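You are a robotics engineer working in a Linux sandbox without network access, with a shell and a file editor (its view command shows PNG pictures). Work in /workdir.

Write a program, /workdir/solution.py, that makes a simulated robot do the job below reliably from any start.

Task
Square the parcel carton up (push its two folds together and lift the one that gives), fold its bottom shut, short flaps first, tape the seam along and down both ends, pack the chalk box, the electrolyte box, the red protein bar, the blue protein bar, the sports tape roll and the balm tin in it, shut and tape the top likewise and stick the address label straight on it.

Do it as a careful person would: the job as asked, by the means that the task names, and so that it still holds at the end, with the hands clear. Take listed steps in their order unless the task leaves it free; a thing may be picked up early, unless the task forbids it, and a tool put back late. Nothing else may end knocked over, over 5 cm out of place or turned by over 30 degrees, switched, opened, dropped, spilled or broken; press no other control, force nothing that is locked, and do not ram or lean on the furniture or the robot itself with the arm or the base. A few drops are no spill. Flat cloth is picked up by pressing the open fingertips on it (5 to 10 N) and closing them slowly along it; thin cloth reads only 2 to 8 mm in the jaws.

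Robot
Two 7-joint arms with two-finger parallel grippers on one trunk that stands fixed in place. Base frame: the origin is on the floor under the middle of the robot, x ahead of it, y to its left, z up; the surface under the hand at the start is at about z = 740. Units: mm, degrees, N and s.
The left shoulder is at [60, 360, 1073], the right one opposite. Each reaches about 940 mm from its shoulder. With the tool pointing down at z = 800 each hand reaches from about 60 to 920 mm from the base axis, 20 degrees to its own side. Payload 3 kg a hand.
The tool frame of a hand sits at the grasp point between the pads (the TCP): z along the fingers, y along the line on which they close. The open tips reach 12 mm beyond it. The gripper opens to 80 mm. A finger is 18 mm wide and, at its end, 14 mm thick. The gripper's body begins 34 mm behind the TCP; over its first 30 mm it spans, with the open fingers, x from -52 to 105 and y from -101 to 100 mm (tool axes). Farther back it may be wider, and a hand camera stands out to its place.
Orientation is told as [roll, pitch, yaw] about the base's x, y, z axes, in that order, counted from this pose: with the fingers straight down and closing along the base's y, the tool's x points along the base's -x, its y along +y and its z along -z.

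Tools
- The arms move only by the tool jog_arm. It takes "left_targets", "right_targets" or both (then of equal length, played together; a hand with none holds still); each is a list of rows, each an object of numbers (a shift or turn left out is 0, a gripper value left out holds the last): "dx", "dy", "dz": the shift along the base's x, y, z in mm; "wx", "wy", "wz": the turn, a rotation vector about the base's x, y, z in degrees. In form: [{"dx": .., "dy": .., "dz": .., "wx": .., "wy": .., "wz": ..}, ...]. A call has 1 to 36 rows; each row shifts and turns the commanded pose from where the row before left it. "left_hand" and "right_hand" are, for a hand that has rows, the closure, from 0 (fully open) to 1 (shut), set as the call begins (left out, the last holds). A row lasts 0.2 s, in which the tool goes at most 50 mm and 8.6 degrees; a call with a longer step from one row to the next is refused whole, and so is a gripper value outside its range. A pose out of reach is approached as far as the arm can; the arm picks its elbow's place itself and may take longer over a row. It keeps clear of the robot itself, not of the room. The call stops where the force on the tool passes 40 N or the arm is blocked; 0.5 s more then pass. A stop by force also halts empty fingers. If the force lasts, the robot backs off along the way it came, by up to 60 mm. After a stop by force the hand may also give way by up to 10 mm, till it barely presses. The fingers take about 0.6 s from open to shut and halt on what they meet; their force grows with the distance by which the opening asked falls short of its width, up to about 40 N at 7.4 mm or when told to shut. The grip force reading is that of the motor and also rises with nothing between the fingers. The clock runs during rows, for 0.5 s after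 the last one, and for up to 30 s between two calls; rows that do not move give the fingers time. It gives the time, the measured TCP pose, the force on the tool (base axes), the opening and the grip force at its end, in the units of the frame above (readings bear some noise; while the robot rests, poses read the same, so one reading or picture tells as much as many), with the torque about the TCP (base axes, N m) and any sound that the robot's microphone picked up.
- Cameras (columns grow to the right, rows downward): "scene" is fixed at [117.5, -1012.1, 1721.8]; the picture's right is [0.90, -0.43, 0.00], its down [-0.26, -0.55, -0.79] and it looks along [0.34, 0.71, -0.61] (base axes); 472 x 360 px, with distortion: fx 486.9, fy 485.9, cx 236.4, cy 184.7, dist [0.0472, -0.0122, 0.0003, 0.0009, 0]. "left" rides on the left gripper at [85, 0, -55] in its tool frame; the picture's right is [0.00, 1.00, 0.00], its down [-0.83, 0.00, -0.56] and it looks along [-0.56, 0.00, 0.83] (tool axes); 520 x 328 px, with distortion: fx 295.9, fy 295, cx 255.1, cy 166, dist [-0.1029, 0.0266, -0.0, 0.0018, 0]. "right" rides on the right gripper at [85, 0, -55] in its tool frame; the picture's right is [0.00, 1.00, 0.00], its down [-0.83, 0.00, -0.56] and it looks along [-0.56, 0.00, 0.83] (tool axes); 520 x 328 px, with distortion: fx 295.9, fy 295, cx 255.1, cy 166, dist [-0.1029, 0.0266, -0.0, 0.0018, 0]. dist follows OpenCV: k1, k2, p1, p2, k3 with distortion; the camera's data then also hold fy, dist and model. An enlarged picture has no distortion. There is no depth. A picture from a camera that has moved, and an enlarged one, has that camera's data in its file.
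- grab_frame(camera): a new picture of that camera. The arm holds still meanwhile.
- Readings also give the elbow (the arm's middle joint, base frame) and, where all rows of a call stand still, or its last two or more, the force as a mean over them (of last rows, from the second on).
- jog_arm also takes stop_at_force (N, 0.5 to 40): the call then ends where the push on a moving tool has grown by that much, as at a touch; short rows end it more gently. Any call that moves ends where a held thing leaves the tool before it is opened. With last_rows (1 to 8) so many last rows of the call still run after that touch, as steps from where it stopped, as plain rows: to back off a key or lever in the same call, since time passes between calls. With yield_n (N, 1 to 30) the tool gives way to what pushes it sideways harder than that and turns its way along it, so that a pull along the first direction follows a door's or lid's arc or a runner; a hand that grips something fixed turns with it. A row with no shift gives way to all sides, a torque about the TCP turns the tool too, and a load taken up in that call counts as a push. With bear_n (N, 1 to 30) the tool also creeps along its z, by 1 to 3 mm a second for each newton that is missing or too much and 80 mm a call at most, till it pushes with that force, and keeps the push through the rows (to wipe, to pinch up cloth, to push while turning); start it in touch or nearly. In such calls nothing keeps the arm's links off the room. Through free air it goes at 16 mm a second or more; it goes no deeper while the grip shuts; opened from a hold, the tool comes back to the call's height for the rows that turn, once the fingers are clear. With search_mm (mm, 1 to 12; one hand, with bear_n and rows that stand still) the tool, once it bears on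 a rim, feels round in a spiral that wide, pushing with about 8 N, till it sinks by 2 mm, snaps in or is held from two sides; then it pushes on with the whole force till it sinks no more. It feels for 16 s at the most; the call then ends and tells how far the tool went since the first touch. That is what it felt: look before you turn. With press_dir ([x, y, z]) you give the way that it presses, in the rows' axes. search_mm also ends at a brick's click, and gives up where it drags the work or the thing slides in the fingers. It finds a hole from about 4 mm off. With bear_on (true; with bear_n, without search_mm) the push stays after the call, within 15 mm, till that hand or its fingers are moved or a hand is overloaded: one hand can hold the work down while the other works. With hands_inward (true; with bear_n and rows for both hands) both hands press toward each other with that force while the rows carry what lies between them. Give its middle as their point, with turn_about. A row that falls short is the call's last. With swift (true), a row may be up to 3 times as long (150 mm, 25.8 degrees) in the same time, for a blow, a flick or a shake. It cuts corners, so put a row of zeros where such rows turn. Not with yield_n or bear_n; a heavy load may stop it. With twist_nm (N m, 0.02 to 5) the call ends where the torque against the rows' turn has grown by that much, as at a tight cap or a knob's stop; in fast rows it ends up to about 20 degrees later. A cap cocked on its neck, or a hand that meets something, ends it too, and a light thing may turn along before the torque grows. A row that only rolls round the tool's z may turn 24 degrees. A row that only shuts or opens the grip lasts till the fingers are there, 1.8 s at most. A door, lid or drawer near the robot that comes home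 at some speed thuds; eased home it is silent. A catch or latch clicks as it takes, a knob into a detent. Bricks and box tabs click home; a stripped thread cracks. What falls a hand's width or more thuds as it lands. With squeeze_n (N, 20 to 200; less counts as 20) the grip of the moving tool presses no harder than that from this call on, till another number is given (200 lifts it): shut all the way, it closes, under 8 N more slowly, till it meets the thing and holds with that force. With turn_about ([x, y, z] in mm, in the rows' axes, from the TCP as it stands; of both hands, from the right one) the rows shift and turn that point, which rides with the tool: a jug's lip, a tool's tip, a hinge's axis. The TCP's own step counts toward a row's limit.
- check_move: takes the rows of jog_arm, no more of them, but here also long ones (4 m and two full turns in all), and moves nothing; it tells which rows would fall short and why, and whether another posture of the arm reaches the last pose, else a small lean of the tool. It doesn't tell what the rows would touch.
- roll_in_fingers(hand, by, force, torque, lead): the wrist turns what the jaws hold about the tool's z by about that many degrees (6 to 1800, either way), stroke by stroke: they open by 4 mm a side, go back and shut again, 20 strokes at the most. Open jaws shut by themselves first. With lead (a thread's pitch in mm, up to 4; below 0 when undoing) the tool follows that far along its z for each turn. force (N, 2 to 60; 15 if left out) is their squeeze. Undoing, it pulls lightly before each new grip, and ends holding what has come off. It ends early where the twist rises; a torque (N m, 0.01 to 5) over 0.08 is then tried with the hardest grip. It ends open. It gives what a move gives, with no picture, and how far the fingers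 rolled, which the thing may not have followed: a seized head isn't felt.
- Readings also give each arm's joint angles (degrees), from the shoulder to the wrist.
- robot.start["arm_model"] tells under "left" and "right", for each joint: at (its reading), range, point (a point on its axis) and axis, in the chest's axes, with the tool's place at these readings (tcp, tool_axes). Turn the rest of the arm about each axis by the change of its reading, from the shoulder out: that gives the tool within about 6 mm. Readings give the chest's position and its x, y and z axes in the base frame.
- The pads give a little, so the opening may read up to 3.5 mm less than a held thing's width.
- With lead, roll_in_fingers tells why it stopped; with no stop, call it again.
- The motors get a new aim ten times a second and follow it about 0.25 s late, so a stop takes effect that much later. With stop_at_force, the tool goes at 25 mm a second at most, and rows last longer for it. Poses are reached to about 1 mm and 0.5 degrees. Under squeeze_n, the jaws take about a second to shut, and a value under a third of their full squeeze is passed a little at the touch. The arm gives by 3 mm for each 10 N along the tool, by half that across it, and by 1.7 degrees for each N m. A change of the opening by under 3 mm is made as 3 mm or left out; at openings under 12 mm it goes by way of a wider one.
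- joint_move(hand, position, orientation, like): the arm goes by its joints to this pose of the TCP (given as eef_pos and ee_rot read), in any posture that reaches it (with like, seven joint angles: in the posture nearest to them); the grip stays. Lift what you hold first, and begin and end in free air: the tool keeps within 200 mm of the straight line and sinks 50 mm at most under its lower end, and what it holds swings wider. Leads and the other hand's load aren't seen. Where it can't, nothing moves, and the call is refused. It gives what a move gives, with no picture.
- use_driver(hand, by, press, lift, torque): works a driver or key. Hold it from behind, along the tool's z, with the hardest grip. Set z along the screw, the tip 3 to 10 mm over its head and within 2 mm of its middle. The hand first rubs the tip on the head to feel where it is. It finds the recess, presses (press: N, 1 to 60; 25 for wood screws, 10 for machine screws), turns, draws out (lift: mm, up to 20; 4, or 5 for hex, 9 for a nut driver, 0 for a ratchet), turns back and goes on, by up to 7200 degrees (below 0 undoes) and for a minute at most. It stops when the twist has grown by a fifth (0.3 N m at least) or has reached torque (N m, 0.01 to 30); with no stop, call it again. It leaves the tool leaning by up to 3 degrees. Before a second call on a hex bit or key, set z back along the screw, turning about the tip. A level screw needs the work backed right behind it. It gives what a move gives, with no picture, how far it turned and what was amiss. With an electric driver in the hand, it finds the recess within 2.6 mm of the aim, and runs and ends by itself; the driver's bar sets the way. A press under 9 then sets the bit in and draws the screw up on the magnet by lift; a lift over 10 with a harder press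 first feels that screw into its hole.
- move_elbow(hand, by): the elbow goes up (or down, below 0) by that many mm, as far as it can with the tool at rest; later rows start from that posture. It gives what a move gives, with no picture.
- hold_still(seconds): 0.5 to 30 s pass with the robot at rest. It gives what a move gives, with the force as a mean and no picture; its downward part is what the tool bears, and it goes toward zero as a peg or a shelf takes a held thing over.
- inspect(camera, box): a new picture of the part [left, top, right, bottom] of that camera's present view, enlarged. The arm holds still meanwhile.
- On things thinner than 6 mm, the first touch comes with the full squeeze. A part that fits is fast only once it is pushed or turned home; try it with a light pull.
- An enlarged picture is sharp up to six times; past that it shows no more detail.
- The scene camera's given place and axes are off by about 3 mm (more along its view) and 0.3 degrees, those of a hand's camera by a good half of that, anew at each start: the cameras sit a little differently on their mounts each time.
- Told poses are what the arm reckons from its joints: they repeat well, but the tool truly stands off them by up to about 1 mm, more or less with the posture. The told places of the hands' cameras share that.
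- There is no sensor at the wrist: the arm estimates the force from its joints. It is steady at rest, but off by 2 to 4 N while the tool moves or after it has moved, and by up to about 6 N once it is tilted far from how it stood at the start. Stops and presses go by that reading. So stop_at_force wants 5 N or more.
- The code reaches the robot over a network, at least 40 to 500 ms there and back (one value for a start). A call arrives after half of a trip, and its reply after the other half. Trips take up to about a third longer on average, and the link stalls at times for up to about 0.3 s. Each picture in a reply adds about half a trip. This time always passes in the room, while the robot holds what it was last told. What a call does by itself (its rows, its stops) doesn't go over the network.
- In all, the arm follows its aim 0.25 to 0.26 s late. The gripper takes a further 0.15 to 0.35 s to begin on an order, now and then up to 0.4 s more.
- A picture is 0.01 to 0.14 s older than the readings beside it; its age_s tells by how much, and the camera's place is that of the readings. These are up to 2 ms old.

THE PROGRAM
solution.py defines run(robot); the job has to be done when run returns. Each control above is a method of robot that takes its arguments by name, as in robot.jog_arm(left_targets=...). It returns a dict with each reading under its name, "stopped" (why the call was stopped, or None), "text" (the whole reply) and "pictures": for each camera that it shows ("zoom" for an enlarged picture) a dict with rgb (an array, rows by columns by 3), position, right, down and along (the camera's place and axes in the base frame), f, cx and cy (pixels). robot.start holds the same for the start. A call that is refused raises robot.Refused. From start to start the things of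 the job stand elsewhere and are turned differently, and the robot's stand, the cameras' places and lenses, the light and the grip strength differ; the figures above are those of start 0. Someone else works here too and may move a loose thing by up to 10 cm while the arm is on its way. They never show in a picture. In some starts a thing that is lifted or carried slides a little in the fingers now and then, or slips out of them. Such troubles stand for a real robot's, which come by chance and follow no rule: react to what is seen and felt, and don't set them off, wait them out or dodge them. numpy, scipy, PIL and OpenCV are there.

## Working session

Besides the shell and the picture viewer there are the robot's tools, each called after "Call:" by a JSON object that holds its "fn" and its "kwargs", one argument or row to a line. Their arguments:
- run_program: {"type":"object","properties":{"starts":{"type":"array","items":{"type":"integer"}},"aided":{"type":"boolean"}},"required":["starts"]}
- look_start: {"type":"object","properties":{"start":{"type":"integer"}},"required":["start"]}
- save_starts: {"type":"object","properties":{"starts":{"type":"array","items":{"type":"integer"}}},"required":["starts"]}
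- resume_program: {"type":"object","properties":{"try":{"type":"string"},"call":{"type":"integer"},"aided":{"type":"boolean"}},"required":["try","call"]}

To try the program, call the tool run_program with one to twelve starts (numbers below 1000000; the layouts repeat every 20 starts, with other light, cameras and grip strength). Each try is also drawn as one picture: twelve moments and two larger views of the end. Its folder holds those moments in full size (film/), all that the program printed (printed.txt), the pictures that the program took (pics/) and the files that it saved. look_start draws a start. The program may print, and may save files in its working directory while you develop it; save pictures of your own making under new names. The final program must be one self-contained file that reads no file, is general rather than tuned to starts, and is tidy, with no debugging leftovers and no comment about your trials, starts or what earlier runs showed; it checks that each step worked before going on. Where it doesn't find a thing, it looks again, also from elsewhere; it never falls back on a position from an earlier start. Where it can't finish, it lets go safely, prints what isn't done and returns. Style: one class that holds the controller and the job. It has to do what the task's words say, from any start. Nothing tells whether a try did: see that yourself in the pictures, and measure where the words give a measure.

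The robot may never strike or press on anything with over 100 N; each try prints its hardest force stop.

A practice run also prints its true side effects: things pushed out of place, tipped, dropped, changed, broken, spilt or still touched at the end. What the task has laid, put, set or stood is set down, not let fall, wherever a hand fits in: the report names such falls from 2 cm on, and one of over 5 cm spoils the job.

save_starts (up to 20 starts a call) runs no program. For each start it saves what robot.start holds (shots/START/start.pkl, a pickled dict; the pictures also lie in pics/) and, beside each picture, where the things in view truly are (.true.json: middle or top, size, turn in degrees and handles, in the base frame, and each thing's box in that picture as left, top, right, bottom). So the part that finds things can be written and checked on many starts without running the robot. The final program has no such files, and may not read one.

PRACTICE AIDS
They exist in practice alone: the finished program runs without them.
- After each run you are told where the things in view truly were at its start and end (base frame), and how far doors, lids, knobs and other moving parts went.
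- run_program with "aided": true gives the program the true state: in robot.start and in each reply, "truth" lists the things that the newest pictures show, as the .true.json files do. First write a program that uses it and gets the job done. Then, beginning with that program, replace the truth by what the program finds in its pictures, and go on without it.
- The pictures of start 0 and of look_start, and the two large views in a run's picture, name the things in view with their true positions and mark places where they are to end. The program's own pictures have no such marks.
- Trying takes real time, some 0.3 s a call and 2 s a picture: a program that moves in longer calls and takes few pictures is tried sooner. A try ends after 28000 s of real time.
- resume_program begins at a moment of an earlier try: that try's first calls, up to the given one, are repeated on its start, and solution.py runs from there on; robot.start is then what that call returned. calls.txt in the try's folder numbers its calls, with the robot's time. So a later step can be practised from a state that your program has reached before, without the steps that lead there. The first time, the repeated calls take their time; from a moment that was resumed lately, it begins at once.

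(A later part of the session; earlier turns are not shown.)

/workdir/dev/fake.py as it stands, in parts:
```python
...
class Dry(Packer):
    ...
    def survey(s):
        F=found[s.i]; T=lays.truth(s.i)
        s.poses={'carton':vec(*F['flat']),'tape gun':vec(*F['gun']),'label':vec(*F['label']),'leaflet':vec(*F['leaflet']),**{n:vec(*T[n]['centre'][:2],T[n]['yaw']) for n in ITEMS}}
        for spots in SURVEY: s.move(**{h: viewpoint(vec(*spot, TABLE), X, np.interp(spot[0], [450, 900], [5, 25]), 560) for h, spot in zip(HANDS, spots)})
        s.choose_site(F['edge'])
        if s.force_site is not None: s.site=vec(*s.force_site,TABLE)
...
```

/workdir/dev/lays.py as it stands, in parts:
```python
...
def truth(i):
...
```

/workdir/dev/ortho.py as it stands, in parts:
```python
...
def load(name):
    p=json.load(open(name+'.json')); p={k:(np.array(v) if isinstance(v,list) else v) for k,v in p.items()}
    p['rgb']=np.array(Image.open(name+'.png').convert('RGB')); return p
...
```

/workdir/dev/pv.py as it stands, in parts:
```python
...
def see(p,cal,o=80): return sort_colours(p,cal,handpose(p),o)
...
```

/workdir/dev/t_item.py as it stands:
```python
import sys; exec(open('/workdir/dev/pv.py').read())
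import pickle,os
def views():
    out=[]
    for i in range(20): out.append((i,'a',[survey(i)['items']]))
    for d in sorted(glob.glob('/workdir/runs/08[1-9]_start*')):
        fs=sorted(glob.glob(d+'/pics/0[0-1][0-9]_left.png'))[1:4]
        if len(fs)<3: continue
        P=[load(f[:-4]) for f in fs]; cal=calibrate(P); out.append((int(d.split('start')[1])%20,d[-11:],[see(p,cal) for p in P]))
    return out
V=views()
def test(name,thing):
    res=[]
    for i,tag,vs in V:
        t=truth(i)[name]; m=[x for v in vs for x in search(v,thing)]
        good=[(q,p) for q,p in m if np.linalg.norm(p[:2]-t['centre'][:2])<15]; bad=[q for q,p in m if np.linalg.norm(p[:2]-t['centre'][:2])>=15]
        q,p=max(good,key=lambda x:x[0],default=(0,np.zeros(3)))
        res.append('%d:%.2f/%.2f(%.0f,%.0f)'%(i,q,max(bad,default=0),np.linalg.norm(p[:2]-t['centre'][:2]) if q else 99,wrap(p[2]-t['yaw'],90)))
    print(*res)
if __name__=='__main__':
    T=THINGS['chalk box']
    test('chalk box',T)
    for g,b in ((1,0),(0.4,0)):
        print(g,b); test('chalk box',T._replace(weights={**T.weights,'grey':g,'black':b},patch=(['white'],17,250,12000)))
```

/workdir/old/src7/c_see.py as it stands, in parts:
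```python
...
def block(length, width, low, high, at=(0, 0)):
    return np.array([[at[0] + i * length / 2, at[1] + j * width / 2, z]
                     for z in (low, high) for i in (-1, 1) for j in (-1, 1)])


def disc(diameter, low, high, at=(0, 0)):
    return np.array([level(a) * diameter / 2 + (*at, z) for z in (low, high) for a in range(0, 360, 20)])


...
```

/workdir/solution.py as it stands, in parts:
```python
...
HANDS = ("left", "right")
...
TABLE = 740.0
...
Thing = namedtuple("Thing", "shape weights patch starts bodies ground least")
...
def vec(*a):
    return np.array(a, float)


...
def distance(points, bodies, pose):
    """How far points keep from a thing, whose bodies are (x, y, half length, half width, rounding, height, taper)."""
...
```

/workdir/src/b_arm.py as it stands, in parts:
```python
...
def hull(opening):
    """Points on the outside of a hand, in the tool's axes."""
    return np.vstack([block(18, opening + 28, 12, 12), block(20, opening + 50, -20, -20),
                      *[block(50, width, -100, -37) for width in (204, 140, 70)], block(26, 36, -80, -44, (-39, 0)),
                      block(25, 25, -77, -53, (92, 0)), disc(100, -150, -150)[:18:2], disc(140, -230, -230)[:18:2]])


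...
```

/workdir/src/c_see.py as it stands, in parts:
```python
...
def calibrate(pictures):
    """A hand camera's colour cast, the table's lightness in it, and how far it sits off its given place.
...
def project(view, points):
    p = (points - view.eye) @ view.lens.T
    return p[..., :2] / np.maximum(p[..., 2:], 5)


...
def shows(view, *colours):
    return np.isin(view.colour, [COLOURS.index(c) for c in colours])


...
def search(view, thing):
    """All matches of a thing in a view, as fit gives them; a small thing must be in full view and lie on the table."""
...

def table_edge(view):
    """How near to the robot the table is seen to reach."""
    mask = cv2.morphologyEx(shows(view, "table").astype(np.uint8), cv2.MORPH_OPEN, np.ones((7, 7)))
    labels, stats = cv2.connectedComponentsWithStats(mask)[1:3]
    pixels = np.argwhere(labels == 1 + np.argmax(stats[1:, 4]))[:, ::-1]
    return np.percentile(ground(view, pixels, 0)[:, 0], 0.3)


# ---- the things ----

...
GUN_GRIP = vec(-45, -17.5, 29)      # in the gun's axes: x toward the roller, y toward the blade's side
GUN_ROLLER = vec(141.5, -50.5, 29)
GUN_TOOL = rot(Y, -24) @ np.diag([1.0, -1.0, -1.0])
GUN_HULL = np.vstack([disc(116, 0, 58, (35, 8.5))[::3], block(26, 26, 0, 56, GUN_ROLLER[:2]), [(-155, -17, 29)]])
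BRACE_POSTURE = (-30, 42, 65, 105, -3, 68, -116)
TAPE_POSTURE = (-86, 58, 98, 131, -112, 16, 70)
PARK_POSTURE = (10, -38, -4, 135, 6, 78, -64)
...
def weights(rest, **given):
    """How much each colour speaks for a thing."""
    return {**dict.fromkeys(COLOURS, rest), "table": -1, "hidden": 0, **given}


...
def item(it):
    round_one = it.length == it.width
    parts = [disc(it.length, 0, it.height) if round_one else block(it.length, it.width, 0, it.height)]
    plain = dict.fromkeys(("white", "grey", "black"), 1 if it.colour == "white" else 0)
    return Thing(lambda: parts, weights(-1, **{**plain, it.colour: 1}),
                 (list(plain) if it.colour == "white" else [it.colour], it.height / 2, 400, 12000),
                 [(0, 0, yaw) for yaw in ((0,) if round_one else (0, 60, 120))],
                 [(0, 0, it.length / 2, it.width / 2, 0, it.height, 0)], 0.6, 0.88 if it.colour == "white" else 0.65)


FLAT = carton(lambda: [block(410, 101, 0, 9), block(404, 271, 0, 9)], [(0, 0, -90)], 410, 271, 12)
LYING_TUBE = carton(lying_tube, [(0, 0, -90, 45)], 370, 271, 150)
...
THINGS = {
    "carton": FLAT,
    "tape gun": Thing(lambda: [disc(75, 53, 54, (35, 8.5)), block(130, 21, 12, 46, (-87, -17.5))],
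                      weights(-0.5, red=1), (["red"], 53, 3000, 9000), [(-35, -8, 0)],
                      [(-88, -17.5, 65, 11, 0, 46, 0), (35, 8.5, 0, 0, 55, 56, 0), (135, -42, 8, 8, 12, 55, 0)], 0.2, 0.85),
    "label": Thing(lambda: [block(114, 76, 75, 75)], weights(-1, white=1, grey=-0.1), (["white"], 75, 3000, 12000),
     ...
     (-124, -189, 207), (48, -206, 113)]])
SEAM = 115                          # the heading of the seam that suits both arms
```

```bash
cd /workdir && cat > /tmp/t2.py <<'EOF'
exec(open('/workdir/dev/t_item.py').read().split("if __name__")[0])
found=pickle.load(open('/workdir/dev/found.pkl','rb'))
T=THINGS['chalk box']; T=T._replace(weights={**T.weights,'grey':1,'black':0},patch=(['white'],17,250,12000))
for i,tag,vs in V:
    if tag=='a': vs=list(survey(i).values())
    else:
        P=[load(f[:-4]) for f in sorted(glob.glob('/workdir/runs/'+tag+'/pics/0[0-1][0-9]_right.png'))[1:4]]; cal=calibrate(P); vs=vs+[see(p,cal) for p in P]
    t=truth(i)['chalk box']; F=found[i]
    for v in vs:
        for q,p in search(v,T):
            pt=vec(*p[:2],TABLE)
            room=min(distance(pt,THINGS[n].bodies,F[k]) for n,k in (('carton','flat'),('tape gun','gun'),('label','label'),('leaflet','leaflet')))
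            if q>0.6 and np.linalg.norm(p[:2]-t['centre'][:2])>15 and room>0: print(i,tag,'%.2f'%q,p.round(),'room %.0f'%room)
EOF
OMP_NUM_THREADS=1 python3 /tmp/t2.py | awk '!s[$1$2$3]++' | head -40
```

```text
6 a 0.64 [681. 177. -22.] room 30
6 a 0.63 [ 549. -340.  -31.] room 2
0 081_start20 0.74 [543. 331.  47.] room 88
0 081_start20 0.73 [542. 334.  78.] room 91
8 081_start28 0.81 [930. 189.   5.] room 24
8 081_start28 0.72 [926. 183.  77.] room 18
```

```bash
cd /workdir && mkdir -p old/src9 && cp src/*.py old/src9/ && python3 - <<'EOF'
p='src/c_see.py'; s=open(p).read()
a=s.index('def table_edge'); b=s.index('# ---- the things')
s=s[:a]+'''def bare_table(views):
    """The points of a 10 mm grid at which some view shows the bare table."""
    grid = np.mgrid[250:950:10, -700:700:10, TABLE:TABLE + 1].reshape(3, -1).T
    bare = np.zeros(len(grid), bool)
    for view in views:
        mask = cv2.morphologyEx(shows(view, "table").astype(np.uint8), cv2.MORPH_OPEN, np.ones((7, 7)))
        labels, stats = cv2.connectedComponentsWithStats(mask)[1:3]
        wide = np.pad(np.isin(labels, 1 + np.flatnonzero(stats[1:, 4] > 2500)), 1)
        column, row = (project(view, grid) + 1.5).clip(0, np.subtract(wide.shape[::-1], 1)).astype(int).T
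        bare |= wide[row, column]
    return grid[bare]


'''+s[b:]
a=s.index('    plain = dict.fromkeys'); b=s.index('FLAT = carton')
s=s[:a]+'''    printed = dict(white=0, grey=int(it.colour == "white"), black=0)
    return Thing(lambda: parts, weights(-1, **{**printed, it.colour: 1}), ([it.colour], it.height / 2, 300, 12000),
                 [(0, 0, yaw) for yaw in ((0,) if round_one else (0, 60, 120))],
                 [(0, 0, it.length / 2, it.width / 2, 0, it.height, 0)], 0.6, 0.76 if it.colour == "white" else 0.65)


'''+s[b:]
s=s.replace('''GUN_HULL = np.vstack([disc(116, 0, 58, (35, 8.5))[::3], block(26, 26, 0, 56, GUN_ROLLER[:2]), [(-155, -17, 29)]])''',
'''GUN_HULL = np.vstack([disc(116, 0, 58, (35, 8.5))[::3], block(26, 26, 0, 56, GUN_ROLLER[:2]),
                      [(-155, -17, 12), (-100, -17, 12), (90, -20, 0)]])
GUN_HAND = GUN_GRIP + hull(50) @ GUN_TOOL.T''')
s=s.replace("SEAM = 115 ","SEAM = 117 ")
open(p,'w').write(s)
EOF
cat > /tmp/t3.py <<'EOF'
exec(open('/workdir/dev/pv.py').read())
import pickle
ims=[]; B={}
for i in range(20):
    vs=list(survey(i).values())
    for d in glob.glob('/workdir/runs/081_start%d'%(20+i)):
        for h in HANDS:
            P=[load(f[:-4]) for f in sorted(glob.glob(d+'/pics/0[0-1][0-9]_%s.png'%h))[1:4]]; cal=calibrate(P); vs+=[see(p,cal) for p in P]
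    b=bare_table(vs); B[i]=b; im=np.zeros((70,140),np.uint8); im[((940-b[:,0])/10).astype(int),((690-b[:,1])/10).astype(int)]=255; ims.append(np.pad(im,1,constant_values=128))
    print(i,np.percentile(b[:,0],1),b[:,0].max(),np.percentile(b[:,1],[.5,99.5]),end='; ')
pickle.dump(B,open('/workdir/dev/bare.pkl','wb')); grid(ims,5,scale=2)
EOF
python3 /tmp/t3.py
```

```text
0 260.0 940.0 [-590.  580.]; 1 340.0 930.0 [-690.  480.]; 2 440.0 940.0 [-640.  530.]; 3 340.0 930.0 [-690.  480.]; 4 280.0 940.0 [-650.  530.]; 5 440.0 930.0 [-640.  530.]; 6 270.0 930.0 [-640.  530.]; 7 270.0 940.0 [-590.  580.]; 8 267.8 940.0 [-650.  530.]; 9 270.0 930.0 [-600.  580.]; 10 390.0 940.0 [-690.  480.]; 11 340.0 940.0 [-700.  430.]; 12 440.0 940.0 [-640.  530.]; 13 290.0 940.0 [-640.  530.]; 14 270.0 940.0 [-550.  630.]; 15 390.0 940.0 [-690.  480.]; 16 290.0 940.0 [-650.  530.]; 17 390.0 940.0 [-590.  580.]; 18 390.0 940.0 [-690.   488.8]; 19 290.0 940.0 [-650.  530.]; 
```

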